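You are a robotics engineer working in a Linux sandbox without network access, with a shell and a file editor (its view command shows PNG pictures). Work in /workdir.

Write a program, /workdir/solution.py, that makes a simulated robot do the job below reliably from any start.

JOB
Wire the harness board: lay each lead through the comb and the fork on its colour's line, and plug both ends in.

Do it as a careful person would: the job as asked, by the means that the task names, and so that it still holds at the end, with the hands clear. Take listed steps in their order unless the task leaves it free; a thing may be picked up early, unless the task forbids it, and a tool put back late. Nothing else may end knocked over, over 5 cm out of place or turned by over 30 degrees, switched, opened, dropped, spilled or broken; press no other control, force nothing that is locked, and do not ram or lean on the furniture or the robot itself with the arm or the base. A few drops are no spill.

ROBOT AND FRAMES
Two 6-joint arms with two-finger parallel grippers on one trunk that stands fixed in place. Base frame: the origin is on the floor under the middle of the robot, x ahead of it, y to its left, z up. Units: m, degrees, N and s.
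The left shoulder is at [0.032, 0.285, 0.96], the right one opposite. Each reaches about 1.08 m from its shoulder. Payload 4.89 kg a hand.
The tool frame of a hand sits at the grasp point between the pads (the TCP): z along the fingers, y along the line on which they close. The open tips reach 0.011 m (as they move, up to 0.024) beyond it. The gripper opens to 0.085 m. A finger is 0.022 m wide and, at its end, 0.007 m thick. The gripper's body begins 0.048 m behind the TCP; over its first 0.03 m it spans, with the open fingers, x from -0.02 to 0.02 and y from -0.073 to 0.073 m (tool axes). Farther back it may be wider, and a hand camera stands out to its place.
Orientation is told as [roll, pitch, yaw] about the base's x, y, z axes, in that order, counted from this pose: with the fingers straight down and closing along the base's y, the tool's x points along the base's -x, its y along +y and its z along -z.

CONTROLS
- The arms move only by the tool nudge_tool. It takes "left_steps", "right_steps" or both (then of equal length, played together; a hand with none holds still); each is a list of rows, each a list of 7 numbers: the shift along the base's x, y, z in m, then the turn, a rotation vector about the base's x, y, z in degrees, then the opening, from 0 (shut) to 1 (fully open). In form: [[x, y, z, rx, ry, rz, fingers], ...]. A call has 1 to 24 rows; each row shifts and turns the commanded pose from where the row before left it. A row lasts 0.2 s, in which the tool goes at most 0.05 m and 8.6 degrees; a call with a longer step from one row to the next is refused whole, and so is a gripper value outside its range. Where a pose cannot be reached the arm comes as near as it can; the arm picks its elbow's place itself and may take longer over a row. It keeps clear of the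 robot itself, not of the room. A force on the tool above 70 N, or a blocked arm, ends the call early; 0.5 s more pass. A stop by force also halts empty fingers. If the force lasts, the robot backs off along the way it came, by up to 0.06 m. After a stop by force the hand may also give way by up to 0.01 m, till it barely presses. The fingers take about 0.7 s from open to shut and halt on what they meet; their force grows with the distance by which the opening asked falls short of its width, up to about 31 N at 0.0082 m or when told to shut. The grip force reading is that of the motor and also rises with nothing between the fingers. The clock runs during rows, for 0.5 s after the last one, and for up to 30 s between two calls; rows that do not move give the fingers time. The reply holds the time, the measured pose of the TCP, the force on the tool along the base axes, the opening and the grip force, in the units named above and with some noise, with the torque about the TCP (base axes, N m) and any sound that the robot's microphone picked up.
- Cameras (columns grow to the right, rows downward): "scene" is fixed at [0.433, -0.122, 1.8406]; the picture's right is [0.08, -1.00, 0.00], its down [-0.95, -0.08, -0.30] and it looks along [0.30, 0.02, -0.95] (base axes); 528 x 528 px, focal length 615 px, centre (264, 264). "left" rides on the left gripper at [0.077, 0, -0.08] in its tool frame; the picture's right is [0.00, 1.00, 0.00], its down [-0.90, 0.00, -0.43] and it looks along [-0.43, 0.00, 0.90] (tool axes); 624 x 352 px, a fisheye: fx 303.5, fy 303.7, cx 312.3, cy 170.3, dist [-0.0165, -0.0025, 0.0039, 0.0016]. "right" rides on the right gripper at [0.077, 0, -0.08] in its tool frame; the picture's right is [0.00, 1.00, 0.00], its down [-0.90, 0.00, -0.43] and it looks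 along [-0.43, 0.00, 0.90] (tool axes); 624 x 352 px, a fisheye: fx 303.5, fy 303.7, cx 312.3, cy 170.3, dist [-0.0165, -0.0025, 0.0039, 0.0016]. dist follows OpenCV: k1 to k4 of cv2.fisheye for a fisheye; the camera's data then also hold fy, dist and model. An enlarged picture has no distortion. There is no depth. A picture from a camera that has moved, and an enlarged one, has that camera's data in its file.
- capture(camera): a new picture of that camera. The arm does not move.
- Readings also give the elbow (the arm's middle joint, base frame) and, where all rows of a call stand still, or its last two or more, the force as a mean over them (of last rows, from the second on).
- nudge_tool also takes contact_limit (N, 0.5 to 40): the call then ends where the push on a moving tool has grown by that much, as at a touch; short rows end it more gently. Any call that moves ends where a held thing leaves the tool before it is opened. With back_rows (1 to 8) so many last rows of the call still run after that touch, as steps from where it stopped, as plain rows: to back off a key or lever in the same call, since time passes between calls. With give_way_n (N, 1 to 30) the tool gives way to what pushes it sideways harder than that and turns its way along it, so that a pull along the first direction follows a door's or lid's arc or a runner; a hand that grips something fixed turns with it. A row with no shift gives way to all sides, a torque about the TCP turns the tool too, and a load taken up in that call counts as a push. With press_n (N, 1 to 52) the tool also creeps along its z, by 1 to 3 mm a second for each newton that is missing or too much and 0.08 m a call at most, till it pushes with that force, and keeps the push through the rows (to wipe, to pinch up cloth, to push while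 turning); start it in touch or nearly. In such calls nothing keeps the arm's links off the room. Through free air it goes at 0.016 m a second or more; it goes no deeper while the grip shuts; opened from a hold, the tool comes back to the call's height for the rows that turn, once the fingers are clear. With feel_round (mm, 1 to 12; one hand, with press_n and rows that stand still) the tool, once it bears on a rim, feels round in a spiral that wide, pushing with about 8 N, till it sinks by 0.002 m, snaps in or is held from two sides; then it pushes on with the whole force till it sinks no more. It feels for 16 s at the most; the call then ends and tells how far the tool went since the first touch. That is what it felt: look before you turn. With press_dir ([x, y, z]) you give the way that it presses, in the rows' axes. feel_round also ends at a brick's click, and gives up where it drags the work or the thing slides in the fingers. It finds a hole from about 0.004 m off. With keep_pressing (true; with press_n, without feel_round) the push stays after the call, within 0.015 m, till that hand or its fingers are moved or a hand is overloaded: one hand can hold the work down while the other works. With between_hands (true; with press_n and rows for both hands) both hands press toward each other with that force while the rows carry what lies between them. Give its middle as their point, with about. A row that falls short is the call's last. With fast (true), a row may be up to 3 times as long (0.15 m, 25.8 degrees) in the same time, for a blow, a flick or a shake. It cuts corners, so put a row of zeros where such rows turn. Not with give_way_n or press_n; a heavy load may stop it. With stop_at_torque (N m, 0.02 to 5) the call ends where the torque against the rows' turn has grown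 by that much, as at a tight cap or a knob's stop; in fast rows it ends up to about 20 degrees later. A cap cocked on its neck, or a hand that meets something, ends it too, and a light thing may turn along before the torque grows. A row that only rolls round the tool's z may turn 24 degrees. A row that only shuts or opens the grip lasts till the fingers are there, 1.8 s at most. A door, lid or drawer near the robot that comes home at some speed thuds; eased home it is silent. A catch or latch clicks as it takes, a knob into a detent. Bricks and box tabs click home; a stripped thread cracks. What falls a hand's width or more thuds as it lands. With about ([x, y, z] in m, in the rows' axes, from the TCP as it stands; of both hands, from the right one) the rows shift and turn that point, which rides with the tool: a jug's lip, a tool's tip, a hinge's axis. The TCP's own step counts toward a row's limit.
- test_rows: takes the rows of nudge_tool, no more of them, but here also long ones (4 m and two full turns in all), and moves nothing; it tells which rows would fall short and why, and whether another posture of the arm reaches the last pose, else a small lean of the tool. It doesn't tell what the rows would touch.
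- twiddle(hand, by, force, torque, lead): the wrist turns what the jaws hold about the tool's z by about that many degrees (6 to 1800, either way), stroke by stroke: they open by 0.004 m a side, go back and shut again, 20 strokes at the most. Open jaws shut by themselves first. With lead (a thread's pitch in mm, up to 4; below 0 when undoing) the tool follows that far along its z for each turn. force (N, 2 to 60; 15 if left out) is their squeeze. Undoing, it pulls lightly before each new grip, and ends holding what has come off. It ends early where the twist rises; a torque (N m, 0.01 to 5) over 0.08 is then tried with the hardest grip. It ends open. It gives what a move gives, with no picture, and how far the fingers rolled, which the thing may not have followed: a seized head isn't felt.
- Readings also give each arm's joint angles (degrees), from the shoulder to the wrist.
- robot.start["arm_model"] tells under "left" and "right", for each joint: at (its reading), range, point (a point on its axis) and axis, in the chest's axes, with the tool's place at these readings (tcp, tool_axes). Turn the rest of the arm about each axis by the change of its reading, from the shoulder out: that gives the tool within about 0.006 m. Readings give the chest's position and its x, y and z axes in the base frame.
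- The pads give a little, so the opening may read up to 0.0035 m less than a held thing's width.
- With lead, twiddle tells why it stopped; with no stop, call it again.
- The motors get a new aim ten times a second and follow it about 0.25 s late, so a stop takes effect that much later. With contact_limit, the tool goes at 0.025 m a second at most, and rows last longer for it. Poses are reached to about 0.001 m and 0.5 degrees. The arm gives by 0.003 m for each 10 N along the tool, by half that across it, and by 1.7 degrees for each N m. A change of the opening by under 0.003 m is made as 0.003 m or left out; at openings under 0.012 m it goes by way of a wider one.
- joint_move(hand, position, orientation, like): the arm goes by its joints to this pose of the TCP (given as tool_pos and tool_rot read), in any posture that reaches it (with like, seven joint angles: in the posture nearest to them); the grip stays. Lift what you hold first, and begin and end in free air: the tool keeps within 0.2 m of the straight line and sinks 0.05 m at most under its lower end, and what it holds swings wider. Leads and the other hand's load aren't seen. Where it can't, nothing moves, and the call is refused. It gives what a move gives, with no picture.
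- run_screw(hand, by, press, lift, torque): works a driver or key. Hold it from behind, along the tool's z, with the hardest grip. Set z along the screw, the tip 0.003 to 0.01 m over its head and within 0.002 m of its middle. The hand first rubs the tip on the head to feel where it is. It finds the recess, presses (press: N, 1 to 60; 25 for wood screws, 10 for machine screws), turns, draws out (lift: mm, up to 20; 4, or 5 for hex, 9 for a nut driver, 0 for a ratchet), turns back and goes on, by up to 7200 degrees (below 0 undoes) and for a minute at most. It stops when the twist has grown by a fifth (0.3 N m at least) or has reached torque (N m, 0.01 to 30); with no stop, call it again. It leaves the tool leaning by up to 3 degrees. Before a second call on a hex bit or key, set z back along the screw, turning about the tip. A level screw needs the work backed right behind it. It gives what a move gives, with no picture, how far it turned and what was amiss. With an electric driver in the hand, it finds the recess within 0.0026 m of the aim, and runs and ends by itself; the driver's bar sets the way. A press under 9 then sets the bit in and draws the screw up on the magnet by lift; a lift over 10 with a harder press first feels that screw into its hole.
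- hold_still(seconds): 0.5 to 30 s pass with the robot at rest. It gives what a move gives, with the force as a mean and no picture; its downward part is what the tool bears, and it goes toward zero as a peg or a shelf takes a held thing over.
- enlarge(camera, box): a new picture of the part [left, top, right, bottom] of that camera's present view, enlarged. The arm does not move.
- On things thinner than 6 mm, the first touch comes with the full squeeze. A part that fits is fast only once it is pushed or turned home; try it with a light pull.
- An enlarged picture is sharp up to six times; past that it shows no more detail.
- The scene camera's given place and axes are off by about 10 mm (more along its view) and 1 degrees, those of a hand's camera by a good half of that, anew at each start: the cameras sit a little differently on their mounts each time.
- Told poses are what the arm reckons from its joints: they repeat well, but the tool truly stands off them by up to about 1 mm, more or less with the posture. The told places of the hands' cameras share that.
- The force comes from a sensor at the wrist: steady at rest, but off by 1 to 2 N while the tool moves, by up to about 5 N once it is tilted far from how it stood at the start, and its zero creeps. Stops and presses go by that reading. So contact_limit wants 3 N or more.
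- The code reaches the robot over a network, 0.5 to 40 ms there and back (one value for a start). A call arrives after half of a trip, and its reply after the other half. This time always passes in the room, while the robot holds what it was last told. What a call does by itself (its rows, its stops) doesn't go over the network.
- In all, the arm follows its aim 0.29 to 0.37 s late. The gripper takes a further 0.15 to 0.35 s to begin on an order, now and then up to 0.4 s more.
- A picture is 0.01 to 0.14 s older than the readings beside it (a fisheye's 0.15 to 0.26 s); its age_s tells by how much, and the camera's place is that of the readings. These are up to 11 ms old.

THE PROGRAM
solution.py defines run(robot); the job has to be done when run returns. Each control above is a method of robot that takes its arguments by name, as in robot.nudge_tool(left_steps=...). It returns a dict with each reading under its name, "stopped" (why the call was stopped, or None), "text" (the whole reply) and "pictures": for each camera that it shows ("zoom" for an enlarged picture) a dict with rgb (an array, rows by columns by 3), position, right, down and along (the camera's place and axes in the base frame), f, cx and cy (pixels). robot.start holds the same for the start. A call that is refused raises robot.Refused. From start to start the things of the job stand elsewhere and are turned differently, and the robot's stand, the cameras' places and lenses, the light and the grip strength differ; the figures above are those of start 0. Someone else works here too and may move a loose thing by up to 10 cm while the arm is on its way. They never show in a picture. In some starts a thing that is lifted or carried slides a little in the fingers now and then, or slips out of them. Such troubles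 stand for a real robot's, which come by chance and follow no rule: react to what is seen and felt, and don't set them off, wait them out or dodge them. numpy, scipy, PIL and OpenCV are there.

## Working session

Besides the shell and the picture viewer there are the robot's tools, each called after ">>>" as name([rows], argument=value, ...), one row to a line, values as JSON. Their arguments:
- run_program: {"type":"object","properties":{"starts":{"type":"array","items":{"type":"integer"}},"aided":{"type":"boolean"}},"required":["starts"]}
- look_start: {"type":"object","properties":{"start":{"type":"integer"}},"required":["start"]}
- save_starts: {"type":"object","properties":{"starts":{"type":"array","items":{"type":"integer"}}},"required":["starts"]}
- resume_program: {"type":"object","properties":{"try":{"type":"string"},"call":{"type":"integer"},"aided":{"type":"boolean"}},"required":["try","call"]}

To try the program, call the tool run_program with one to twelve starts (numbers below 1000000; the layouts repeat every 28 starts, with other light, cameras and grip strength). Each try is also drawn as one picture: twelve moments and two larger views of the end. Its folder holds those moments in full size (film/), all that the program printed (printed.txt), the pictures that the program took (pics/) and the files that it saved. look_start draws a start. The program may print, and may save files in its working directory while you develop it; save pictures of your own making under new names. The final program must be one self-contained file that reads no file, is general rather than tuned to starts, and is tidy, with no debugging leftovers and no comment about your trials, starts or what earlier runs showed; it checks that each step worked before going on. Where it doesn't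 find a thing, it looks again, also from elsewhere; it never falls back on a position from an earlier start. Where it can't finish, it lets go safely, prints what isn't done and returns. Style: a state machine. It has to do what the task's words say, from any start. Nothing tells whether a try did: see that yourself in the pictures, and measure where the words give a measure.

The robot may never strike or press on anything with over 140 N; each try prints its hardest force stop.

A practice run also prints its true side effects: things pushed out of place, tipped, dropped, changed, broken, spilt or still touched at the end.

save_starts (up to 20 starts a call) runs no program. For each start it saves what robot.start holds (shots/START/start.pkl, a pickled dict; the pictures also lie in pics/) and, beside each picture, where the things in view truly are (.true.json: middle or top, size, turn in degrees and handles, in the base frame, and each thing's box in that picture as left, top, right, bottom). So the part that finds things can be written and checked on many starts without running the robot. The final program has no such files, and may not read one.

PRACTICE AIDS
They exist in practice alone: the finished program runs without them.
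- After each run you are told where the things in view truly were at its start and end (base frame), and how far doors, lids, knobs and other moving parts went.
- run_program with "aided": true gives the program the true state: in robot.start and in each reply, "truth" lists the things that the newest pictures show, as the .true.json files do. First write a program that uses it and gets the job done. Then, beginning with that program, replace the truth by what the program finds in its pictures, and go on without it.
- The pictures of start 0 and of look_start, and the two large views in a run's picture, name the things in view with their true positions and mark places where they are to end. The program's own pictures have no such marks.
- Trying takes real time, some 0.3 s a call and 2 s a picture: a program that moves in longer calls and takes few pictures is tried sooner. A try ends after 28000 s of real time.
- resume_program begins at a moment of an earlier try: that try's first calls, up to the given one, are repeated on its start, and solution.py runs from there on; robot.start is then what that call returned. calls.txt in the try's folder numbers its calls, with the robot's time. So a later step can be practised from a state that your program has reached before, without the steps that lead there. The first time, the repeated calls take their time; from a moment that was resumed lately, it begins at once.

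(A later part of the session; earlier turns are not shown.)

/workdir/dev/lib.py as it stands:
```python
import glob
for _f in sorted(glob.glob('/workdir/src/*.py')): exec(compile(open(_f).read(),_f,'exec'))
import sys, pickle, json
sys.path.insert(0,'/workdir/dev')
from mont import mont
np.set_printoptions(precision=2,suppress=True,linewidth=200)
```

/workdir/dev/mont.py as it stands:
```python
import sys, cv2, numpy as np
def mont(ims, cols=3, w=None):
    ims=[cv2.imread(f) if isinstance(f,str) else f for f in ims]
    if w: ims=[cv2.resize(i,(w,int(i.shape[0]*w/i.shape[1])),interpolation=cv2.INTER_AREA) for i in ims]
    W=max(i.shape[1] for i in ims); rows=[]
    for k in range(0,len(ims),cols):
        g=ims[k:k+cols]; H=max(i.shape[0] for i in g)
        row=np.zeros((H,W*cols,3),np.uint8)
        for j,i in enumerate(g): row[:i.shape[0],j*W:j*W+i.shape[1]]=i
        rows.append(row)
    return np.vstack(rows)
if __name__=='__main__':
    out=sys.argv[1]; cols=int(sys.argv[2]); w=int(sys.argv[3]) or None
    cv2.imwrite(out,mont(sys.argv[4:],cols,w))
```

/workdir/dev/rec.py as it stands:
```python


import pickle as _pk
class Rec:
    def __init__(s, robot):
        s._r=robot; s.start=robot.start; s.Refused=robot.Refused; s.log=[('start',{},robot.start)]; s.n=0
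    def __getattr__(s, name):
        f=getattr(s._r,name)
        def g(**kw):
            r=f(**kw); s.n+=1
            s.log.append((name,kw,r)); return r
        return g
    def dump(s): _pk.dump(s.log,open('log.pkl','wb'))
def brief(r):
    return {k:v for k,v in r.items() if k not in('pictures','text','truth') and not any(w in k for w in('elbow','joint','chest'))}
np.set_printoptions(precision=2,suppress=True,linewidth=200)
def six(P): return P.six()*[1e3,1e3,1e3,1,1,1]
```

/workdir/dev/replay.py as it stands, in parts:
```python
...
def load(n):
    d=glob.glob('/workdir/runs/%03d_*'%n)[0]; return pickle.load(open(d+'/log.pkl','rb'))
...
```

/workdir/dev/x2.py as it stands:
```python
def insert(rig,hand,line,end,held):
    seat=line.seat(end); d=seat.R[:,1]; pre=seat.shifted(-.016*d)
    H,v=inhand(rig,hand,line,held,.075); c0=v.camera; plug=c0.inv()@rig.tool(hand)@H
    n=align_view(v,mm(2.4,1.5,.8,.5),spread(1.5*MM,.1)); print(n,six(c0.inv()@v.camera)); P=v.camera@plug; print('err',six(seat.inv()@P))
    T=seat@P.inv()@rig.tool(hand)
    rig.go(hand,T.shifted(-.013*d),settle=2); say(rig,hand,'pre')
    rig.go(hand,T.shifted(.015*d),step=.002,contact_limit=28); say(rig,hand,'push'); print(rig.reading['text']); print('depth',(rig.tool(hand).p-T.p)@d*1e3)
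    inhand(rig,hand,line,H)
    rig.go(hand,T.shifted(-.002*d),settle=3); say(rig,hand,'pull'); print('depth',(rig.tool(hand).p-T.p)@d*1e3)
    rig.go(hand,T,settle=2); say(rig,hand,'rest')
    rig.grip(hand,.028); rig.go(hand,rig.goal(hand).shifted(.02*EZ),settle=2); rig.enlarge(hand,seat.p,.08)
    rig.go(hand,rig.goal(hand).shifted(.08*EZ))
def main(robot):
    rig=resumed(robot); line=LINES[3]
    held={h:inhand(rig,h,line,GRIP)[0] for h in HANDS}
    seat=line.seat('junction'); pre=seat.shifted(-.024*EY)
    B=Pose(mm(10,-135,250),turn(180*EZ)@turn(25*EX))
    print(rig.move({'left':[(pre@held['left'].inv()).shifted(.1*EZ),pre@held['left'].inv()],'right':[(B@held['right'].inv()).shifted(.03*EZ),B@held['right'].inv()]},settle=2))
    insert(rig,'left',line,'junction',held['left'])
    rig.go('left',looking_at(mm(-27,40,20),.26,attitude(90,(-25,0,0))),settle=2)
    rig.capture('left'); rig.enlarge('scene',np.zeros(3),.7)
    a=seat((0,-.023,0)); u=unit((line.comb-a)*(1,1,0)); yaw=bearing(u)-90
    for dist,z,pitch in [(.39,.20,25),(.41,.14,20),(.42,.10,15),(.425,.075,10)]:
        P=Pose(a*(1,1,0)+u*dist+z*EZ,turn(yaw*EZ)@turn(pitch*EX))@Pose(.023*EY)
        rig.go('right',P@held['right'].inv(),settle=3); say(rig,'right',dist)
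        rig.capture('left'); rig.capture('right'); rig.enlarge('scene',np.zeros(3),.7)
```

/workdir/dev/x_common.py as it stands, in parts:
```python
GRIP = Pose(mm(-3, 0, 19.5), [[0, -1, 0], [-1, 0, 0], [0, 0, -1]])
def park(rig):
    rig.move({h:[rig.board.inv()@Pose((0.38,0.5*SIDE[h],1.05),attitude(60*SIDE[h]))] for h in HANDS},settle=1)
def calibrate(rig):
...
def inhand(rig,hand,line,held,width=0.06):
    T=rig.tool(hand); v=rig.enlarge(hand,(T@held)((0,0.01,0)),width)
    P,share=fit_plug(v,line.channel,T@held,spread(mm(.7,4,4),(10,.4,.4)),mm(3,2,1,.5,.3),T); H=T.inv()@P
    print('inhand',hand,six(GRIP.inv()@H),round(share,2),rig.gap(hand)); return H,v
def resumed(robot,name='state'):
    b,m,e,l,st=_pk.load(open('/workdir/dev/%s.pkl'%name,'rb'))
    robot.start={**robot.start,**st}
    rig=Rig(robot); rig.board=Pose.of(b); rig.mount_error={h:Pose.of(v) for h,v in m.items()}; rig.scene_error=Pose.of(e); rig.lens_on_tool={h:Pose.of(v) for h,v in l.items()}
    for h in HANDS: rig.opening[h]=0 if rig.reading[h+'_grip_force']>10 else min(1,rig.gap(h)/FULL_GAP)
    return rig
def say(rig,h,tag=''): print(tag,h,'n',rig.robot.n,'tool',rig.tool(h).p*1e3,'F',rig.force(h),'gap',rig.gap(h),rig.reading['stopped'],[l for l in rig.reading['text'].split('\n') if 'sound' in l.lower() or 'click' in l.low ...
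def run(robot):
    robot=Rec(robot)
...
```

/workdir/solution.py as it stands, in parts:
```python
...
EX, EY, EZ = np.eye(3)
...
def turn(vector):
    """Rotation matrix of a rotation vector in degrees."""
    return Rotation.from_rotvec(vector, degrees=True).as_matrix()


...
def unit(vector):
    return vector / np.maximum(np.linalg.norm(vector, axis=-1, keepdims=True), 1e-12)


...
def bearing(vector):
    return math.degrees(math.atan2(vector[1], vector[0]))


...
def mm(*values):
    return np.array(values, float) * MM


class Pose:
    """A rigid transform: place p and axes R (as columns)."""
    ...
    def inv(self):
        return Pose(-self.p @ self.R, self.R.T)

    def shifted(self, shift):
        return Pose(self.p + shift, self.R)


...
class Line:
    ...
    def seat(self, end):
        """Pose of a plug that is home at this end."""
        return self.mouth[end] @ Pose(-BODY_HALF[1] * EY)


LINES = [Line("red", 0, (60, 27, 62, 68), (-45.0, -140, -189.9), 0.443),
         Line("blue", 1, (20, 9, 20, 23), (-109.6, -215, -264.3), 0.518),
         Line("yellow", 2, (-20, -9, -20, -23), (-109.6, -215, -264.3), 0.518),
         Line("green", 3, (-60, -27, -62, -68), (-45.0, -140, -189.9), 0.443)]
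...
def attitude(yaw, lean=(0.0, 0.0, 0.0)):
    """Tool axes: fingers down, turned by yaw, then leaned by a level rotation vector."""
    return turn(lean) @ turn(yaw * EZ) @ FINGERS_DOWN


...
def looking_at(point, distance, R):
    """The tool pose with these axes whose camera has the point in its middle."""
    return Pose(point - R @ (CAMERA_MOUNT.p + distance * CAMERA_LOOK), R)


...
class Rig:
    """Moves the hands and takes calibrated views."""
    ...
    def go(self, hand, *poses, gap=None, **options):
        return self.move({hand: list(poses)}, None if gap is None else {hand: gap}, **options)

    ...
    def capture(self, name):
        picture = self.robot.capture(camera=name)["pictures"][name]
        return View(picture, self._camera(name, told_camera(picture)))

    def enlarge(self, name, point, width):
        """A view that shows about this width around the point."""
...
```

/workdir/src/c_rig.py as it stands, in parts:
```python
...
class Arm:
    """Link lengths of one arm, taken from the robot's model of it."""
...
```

View /workdir/view/a.png

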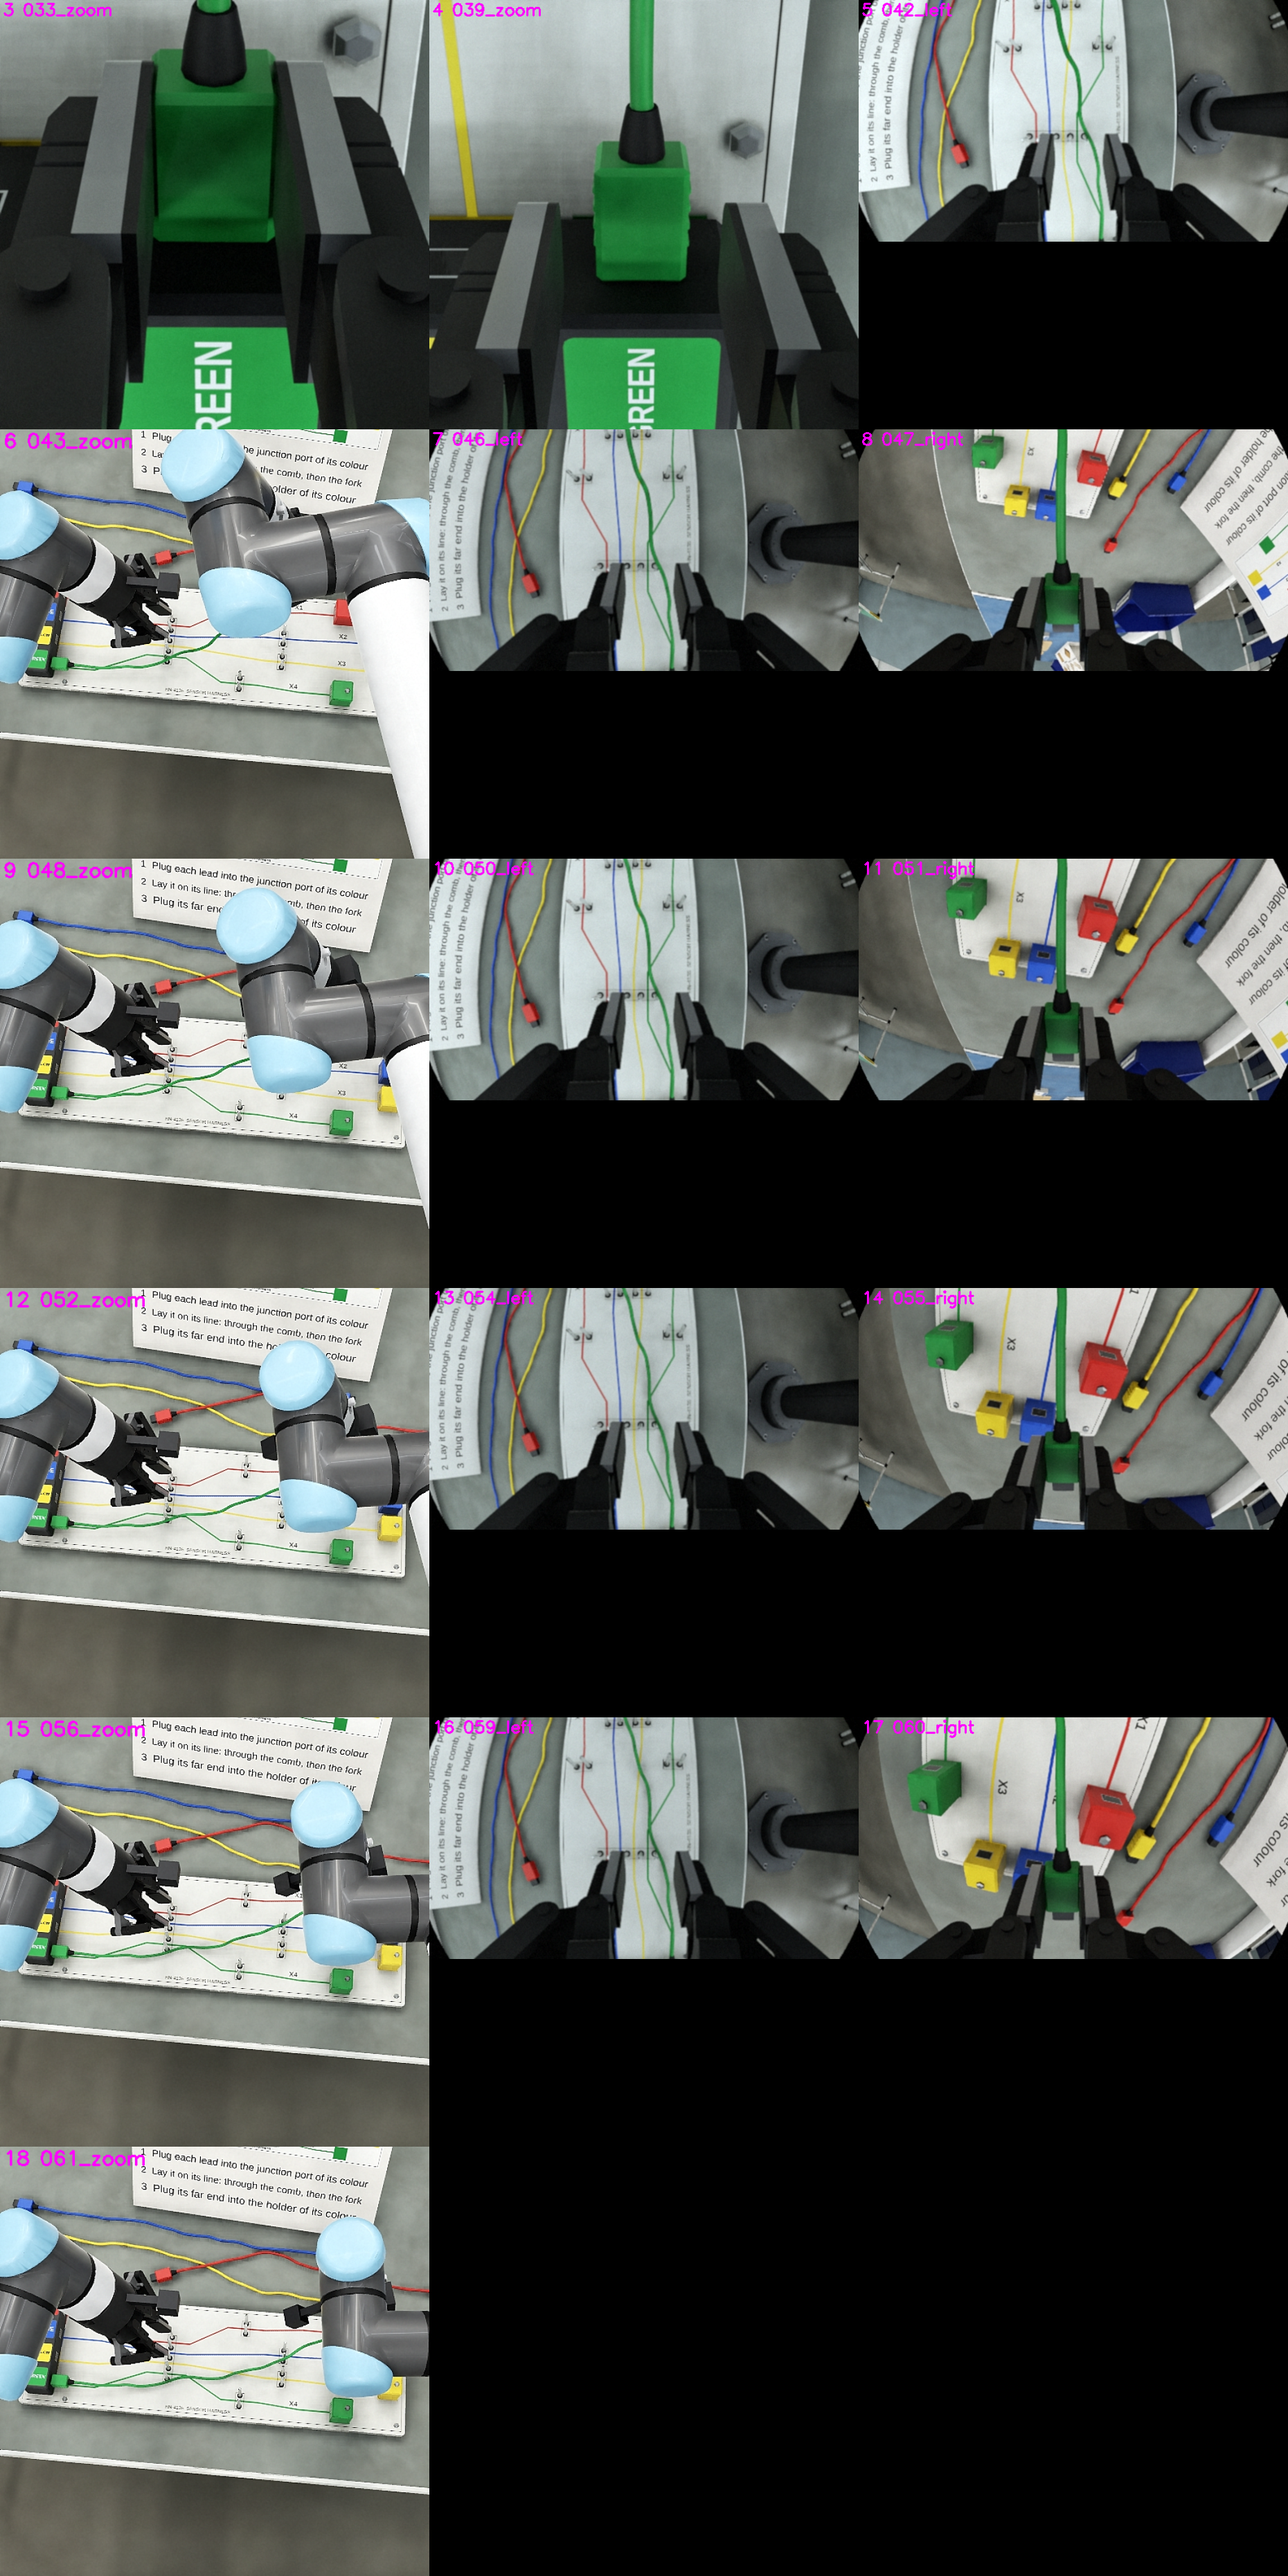

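```bash
cd /workdir; sed -n 20,40p runs/007_start0/calls.txt | tr '\n' ';'; python3 - <<'E'
import pickle
log=pickle.load(open('/workdir/runs/007_start0/log.pkl','rb'))
print(log[0][2].keys()); print({k:v for k,v in log[6][2].items() if k not in('text',) and 'left' not in k and 'right' not in k})
E
python3 - <<'E'
s=open('/workdir/dev/x2.py').read()
ins=s[:s.index('def main')].replace("print(rig.reading['text']); ","")
c=open('/workdir/dev/x_common.py').read().replace("[l for l in rig.reading['text'].split('\\n') if 'sound' in l.lower() or 'click' in l.lower()]","rig.reading.get('heard')").replace("rig.reading['stopped'],","(rig.reading['stopped'] or '')[:60],")
open('/workdir/dev/x_common.py','w').write(c+ins+'''
def boot(p,yaw,pitch): return Pose(p,turn(yaw*EZ)@turn(pitch*EX))@Pose(.023*EY)
def snap(rig,tag=''):
    a=rig.capture('left').rgb; b=rig.enlarge('scene',np.zeros(3),.66).rgb
    b=b[b.shape[0]//2-130:b.shape[0]//2+130]; b=cv2.resize(b,(624,int(624*b.shape[0]/b.shape[1])))
    im=np.vstack([a[:215],b])[...,::-1].copy(); cv2.putText(im,'%s n%d'%(tag,rig.robot.n),(4,20),0,.7,(255,0,255),2); cv2.imwrite('s%03d.png'%rig.robot.n,im)
''')
E
cat > dev/snaps.py <<'E'
import sys, glob
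sys.path.insert(0,'/workdir/dev')
from mont import mont
import cv2
d=glob.glob('/workdir/runs/%03d_*'%int(sys.argv[1]))[0]; cols=int(sys.argv[2]); w=int(sys.argv[3]) or None
fs=sorted(glob.glob(d+'/s[0-9]*.png')); n=len(fs)
if len(sys.argv)>4: fs=eval('fs['+sys.argv[4]+']') if ':' in sys.argv[4] else [fs[int(i)] for i in sys.argv[4].split(',')]
cv2.imwrite('/workdir/view/a.png',mont([cv2.imread(f) for f in fs],cols,w)); print(n)
E
cat > dev/x3.py <<'E'
def main(robot):
    rig=resumed(robot); line=LINES[3]
    H=inhand(rig,'right',line,GRIP)[0]
    rig.go('left',looking_at(mm(0,30,-55),.36,attitude(0,(0,-25,0))).shifted(.03*EY),settle=2)
    def to(p,yaw,pitch,tag,**k):
        rig.go('right',boot(p,yaw,pitch)@H.inv(),settle=3,**k); say(rig,'right',tag); snap(rig,tag)
    a=line.seat('junction')((0,-.023,0))*(1,1,0); u=unit(line.comb-a); yaw=bearing(u)-90
    to(a+u*.405+.19*EZ,yaw,25,'taut')
    to(a+u*.35+.19*EZ,yaw,35,'sag')
    w=unit(line.fork-line.comb); yaw2=bearing(w)-90
    to(line.comb+w*.2+.19*EZ,yaw2,35,'swing',step=.02)
    to(line.comb+w*.25+.12*EZ,yaw2,25,'lower',step=.02)
    to(line.comb+w*.275+.06*EZ,yaw2,10,'lower2',step=.02)
    pre=line.seat('holder').shifted(.024*EY); b=pre((0,-.023,0))
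    to(b+mm(-30,-20,15),180,5,'back',step=.02)
    to(b,180,0,'pre',step=.02)
    insert(rig,'right',line,'holder',H); snap(rig,'end')
E
cat src/*.py dev/rec.py dev/x_common.py dev/x3.py > solution.py
```

```text
20 27.1 s nudge_tool;21 27.1 s enlarge;22 27.2 s enlarge;23 30.2 s nudge_tool;24 30.3 s enlarge;25 31.7 s nudge_tool;26 35.3 s nudge_tool;27 35.3 s enlarge;28 36.9 s nudge_tool;29 38.2 s nudge_tool;30 39.5 s nudge_tool;31 40.9 s nudge_tool;32 40.9 s enlarge;33 42.0 s nudge_tool;34 44.2 s nudge_tool;35 44.2 s capture;36 44.2 s enlarge;37 46.0 s nudge_tool;38 46.0 s capture;39 46.1 s capture;40 46.1 s enlarge;dict_keys(['stopped', 'text', 'clock', 'left_tool_pos', 'left_tool_rot', 'left_wrist_force', 'left_mean force', 'left_wrist_torque', 'left_finger_gap', 'left_grip_force', 'left_joint angles', 'left_elbow', 'right_tool_pos', 'right_tool_rot', 'right_wrist_force', 'right_mean force', 'right_wrist_torque', 'right_finger_gap', 'right_grip_force', 'right_joint angles', 'right_elbow', "left joints allow a turn about the tool's z of", "right joints allow a turn about the tool's z of", 'chest position', 'chest axes', 'pictures', 'arm_model'])
{'stopped': "stopped in row 15 (left hand): the force on the tool changed by as much as was asked; the commanded pose now lies on the row's line, as far along as the tool got", 'clock': 35.3, 'chest position': [0.0, 0.0, 0.96], 'chest axes': [[1.0, 0.0002, 0.0], [-0.0002, 1.0, 0.0001], [0.0, -0.0001, 1.0]], 'heard': 'snap', 'pictures': {}}
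```

>>> resume_program(try="007_start0", call=33)

```text
start 0: the program ran to its end; ended at 73 s after 35 calls; force stops 0; side effects: none; picture: runs/008_start0/film.png
truly, at the start (base frame, m): sensor lead middle [0.958, -0.18, 0.744]; lead plug middle [0.927, 0.054, 0.748], turned 20.0 degrees; lead plug middle [0.937, -0.42, 0.747], turned 179.0 degrees; sensor lead middle [1.015, 0.033, 0.743]; lead plug middle [1.041, 0.313, 0.747], turned -5.0 degrees; lead plug middle [0.988, -0.248, 0.747], turned 175.0 degrees; sensor lead middle [0.947, -0.013, 0.743]; lead plug middle [0.99, 0.263, 0.747], turned -8.0 degrees; lead plug middle [0.899, -0.289, 0.747], turned 174.0 degrees; sensor lead middle [0.637, -0.141, 0.743]; lead plug middle [0.644, 0.103, 0.747], turned -2.0 degrees; lead plug middle [0.63, -0.385, 0.747], turned 178.0 degrees
truly, at the end (base frame, m): sensor lead middle [0.958, -0.18, 0.744]; lead plug middle [0.927, 0.054, 0.748], turned 20.0 degrees; lead plug middle [0.937, -0.42, 0.747], turned 179.0 degrees; sensor lead middle [1.015, 0.033, 0.743]; lead plug middle [1.041, 0.313, 0.747], turned -5.0 degrees; lead plug middle [0.988, -0.248, 0.747], turned 175.0 degrees; sensor lead middle [0.947, -0.013, 0.743]; lead plug middle [0.99, 0.263, 0.747], turned -8.0 degrees; lead plug middle [0.899, -0.289, 0.747], turned 174.0 degrees; sensor lead middle [0.729, -0.028, 0.759]; lead plug middle [0.718, 0.192, 0.772], turned 0.0 degrees; lead plug middle [0.71, -0.227, 0.772], turned -180.0 degrees; wiring chart middle [1.138, -0.093, 0.873], turned -95.0 degrees
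inhand right [ 0.19  0.78 -1.82 -0.42 -0.49  0.02] 0.91 0.018
taut right n 3 tool [  32.66 -184.27  217.09] F [-0.4 -0.  -2. ] gap 0.018  None
sag right n 6 tool [  19.46 -126.07  218.29] F [-0.3 -0.6 -1.8] gap 0.018  None
swing right n 9 tool [ -83.64 -119.79  218.59] F [-0.2  0.6 -2.5] gap 0.018  None
lower right n 12 tool [ -99.24 -172.79  147.59] F [-0.4  0.2 -1.6] gap 0.018  None
lower2 right n 15 tool [-108.03 -203.19   84.59] F [-1.   0.5 -0.3] gap 0.018  None
back right n 18 tool [ -97.84 -166.99   57.89] F [-1.1 -0.7 -0.1] gap 0.018  None
pre right n 21 tool [ -67.54 -148.58   41.19] F [-0.6 -0.   0. ] gap 0.018  None
inhand right [ 0.16  0.56 -1.33 -0.13 -0.72  0.  ] 0.82 0.018
33 [ 0.37  0.3  -0.33 -0.02 -0.02  0.08]
err [ -0.78 -24.47   0.83   0.29  -0.21  -0.07]
pre right n 25 tool [ -67.84 -159.38   40.09] F [-0.8 -0.3 -0.5] gap 0.018  None
push right n 26 tool [ -68.34 -174.68   40.59] F [-0.4  2.2 -1.5] gap 0.018 stopped in row 15 (right hand): the force on the tool change snap
depth 1.5289956640142655
inhand right [-0.06 -0.46 -1.3   0.26 -0.78  0.04] 0.74 0.018
pull right n 28 tool [ -68.34 -174.18   40.09] F [-0.5 -7.  -0.3] gap 0.018  None
depth 1.0289956668446676
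rest right n 29 tool [ -68.34 -174.18   40.19] F [-1.  -2.4  0.3] gap 0.018  None
```

```bash
cd /workdir; python3 dev/snaps.py 8 3 560
```

```text
8
```

View /workdir/view/a.png

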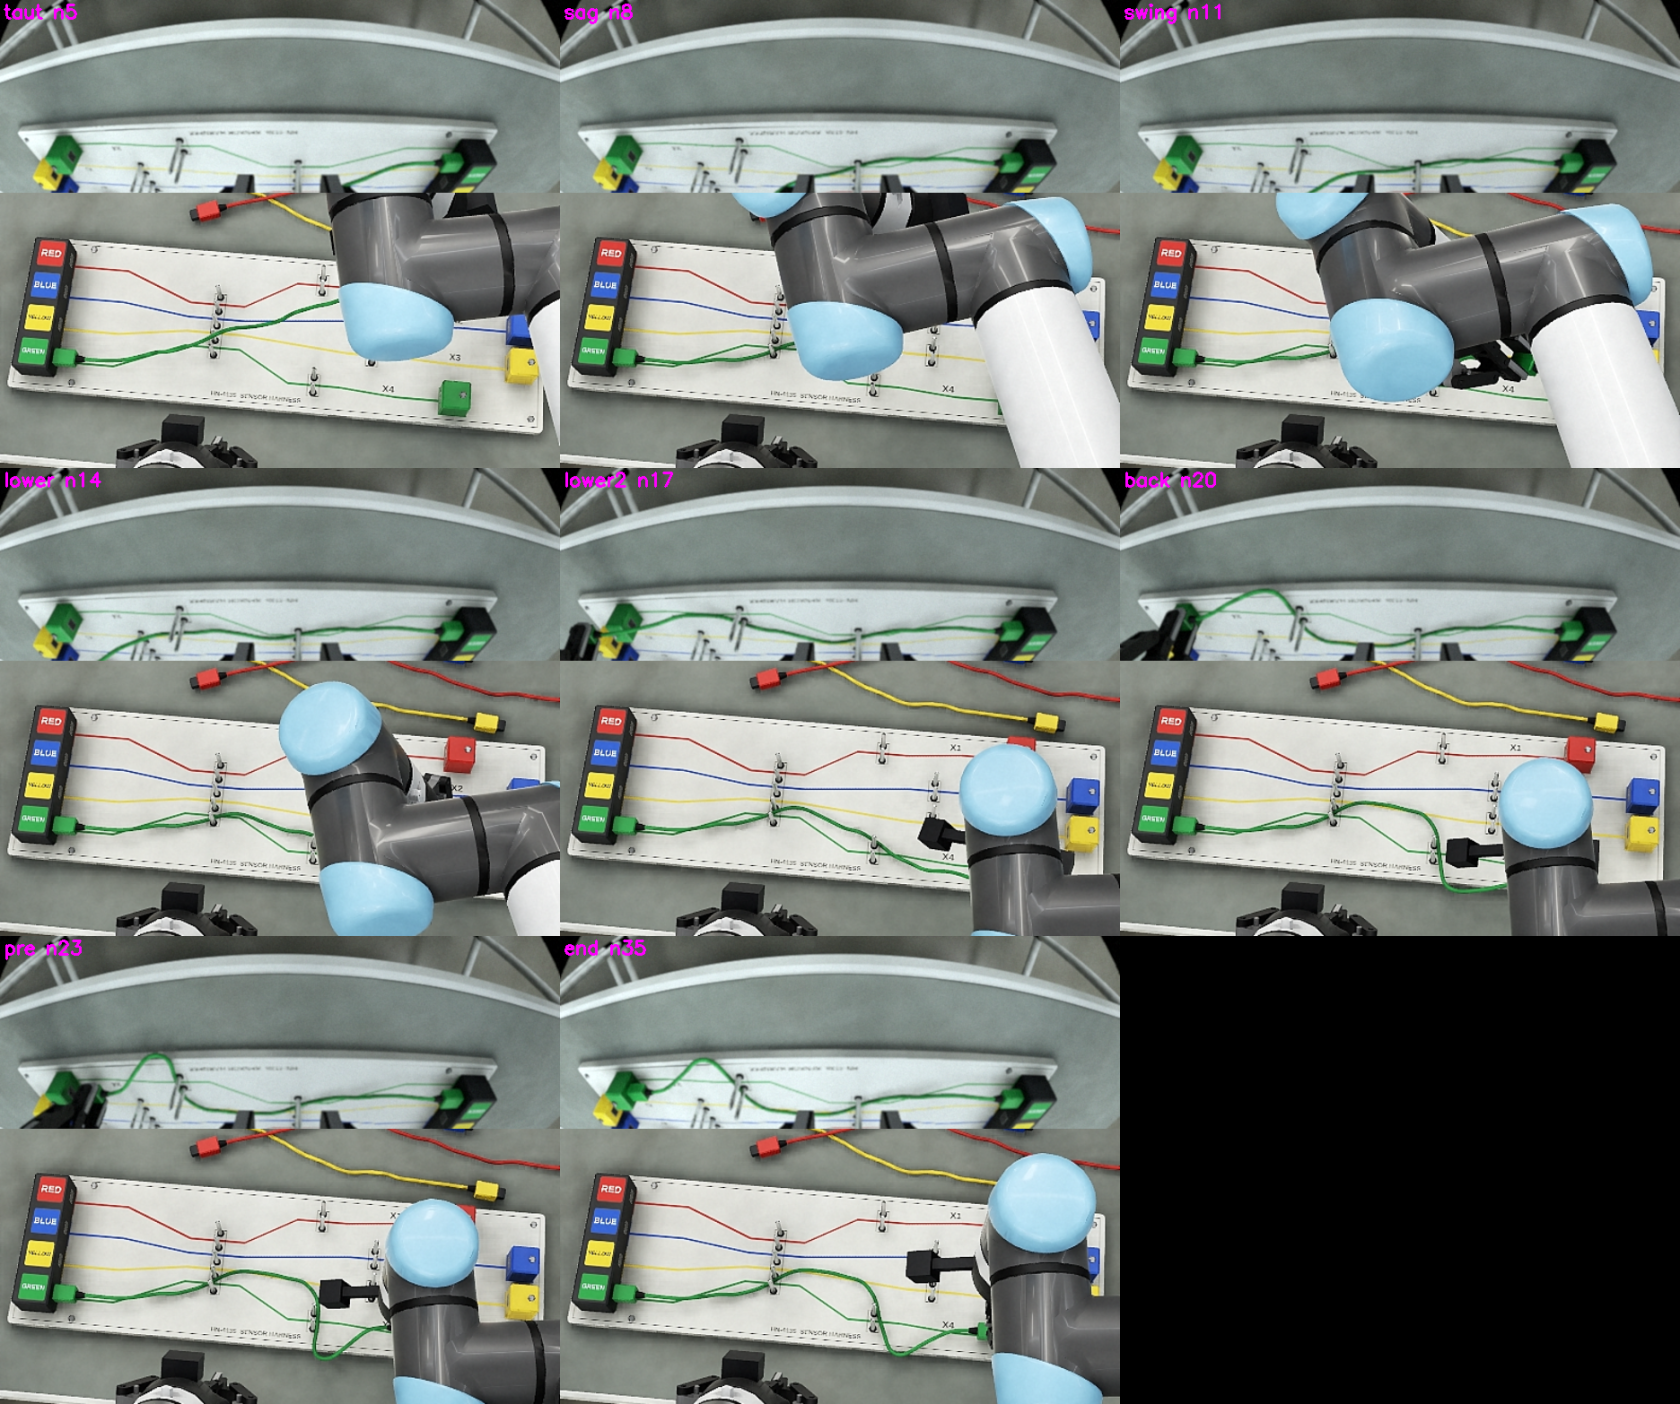

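```bash
cd /workdir; cat dev/t1.py; ls shots/0; python3 - <<'E'
import sys; sys.path.insert(0,'dev')
from lib import *
boards=pickle.load(open('dev/boards.pkl','rb')); print(type(boards), boards[0] if not isinstance(boards,dict) else list(boards.items())[0])
st=pickle.load(open('shots/0/start.pkl','rb'))
import glob
t=json.load(open(glob.glob('shots/0/*scene*.true.json')[0])); print(str(t)[:900])
print(vars(Arm(st['arm_model']['left'],np.array(st['chest position']))))
E
```

```text
from lib import *
B={}
for i in range(28):
    d=pickle.load(open(f'/workdir/shots/{i}/start.pkl','rb')); p=d['pictures']['scene']; t=time.time()
    b=find_board(p)
    if b is None: print(i,None); continue
    v=View(p,b.inv()@told_camera(p)); n=acquire(v,1.15)
    tr=[x for x in json.load(open(f'/workdir/shots/{i}/pics/000_scene.true.json'))['things'] if x['name']=='lead plug']
    q=np.array([v.on_plane([(x['box'][0]+x['box'][2])/2-.5,(x['box'][1]+x['box'][3])/2-.5],-0.005) for x in tr]); w=np.array([x['centre'] for x in tr])
    s=least_squares(lambda x:(Pose([x[0],x[1],.752],turn(x[2]*EZ))(q)-w)[:,:2].ravel(),[.78,0,0]); B[i]=s.x
    bb=Pose([*s.x[:2],.752],turn(s.x[2]*EZ)); loc=bb.inv()(w)
    pl=Plan(v,(-.25,-.6),(.42,.6),.007); out=''
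    for c in range(4):
        f=pl.plugs(c)
        for sc,q in f:
            j=np.argmin(np.linalg.norm(loc-q.p,axis=1)); out+=' %s:%.1f/%.0f/%.0f'%('RBYG'[c],sc,1e3*length((loc[j]-q.p)[:2]),wrap(bearing(q.R[:,1])-90-tr[j]['yaw']))
    print(i,n,round(time.time()-t,2),np.round(s.x*[1e3,1e3,1]),'gap',np.round((abs(loc[:,0])-.104)*1000)[[4,5,6,7]],out)
pickle.dump(B,open('/workdir/dev/boards.pkl','wb'))
pics
start.pkl
<class 'dict'> (0, array([ 0.78, -0.05, -0.03]))Traceback (most recent call last):
  File "<stdin>", line 6, in <module>
IndexError: list index out of range
```

```bash
cd /workdir; python3 - <<'E'
import sys; sys.path.insert(0,'dev')
from lib import *
B=pickle.load(open('dev/boards.pkl','rb'))
st=pickle.load(open('shots/0/start.pkl','rb'))
print(vars(Arm(st['arm_model']['left'],np.array(st['chest position']))))
for i in range(28):
    tr=[x for x in json.load(open(f'shots/{i}/pics/000_scene.true.json'))['things'] if x['name']=='lead plug']
    b=B.get(i,np.array([0,0,0]))
    print(i,np.round(b[:2]*1e3),' '.join('(%d,%d,%d)'%((x['centre'][0]-b[0])*1e3,(x['centre'][1]-b[1])*1e3,x['yaw']) for x in tr), 'px',min(x['box'][0] for x in tr),max(x['box'][2] for x in tr))
E
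cat > dev/x4.py <<'E'
def main(robot):
    rig=Rig(robot); sv=calibrate(rig)
    _pk.dump((rig.board.six(),{h:m.six() for h,m in rig.mount_error.items()},rig.scene_error.six(),{h:m.six() for h,m in rig.lens_on_tool.items()},{k:rig.robot.start[k] for k in('pictures','arm_model')}),open('state.pkl','wb'))
    park(rig)
    for x in (.2,-.1):
        for y in (.4,0,-.4): rig.enlarge('scene',np.array([x,y,0]),.42)
E
cat src/*.py dev/rec.py dev/x_common.py dev/x4.py > solution.py
```

```text
{'shoulder': array([0.06, 0.42, 0.96]), 'tool': 0.24209818587259177, 'offset': np.float64(-0.13397976959279997), 'wrist_link': np.float64(0.09998706995819993), 'span': 0.8170769252598746}
0 [778. -50.] (148,103,20) (158,-370,179) (262,362,-5) (209,-198,175) (211,312,-8) (120,-239,174) (-134,152,-2) (-148,-335,178) px 69 460
1 [778. -49.] (171,265,0) (165,-221,-171) (126,370,8) (205,-187,-175) (139,176,0) (136,-387,180) (-140,221,1) (-130,-267,-179) px 89 441
2 [778. -49.] (164,243,0) (164,-245,180) (241,391,-4) (201,-170,176) (197,333,-3) (107,-213,-179) (-109,176,0) (-106,-312,-180) px 30 463
Traceback (most recent call last):
  File "<stdin>", line 9, in <module>
  File "<stdin>", line 9, in <genexpr>
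KeyError: 'box'
```

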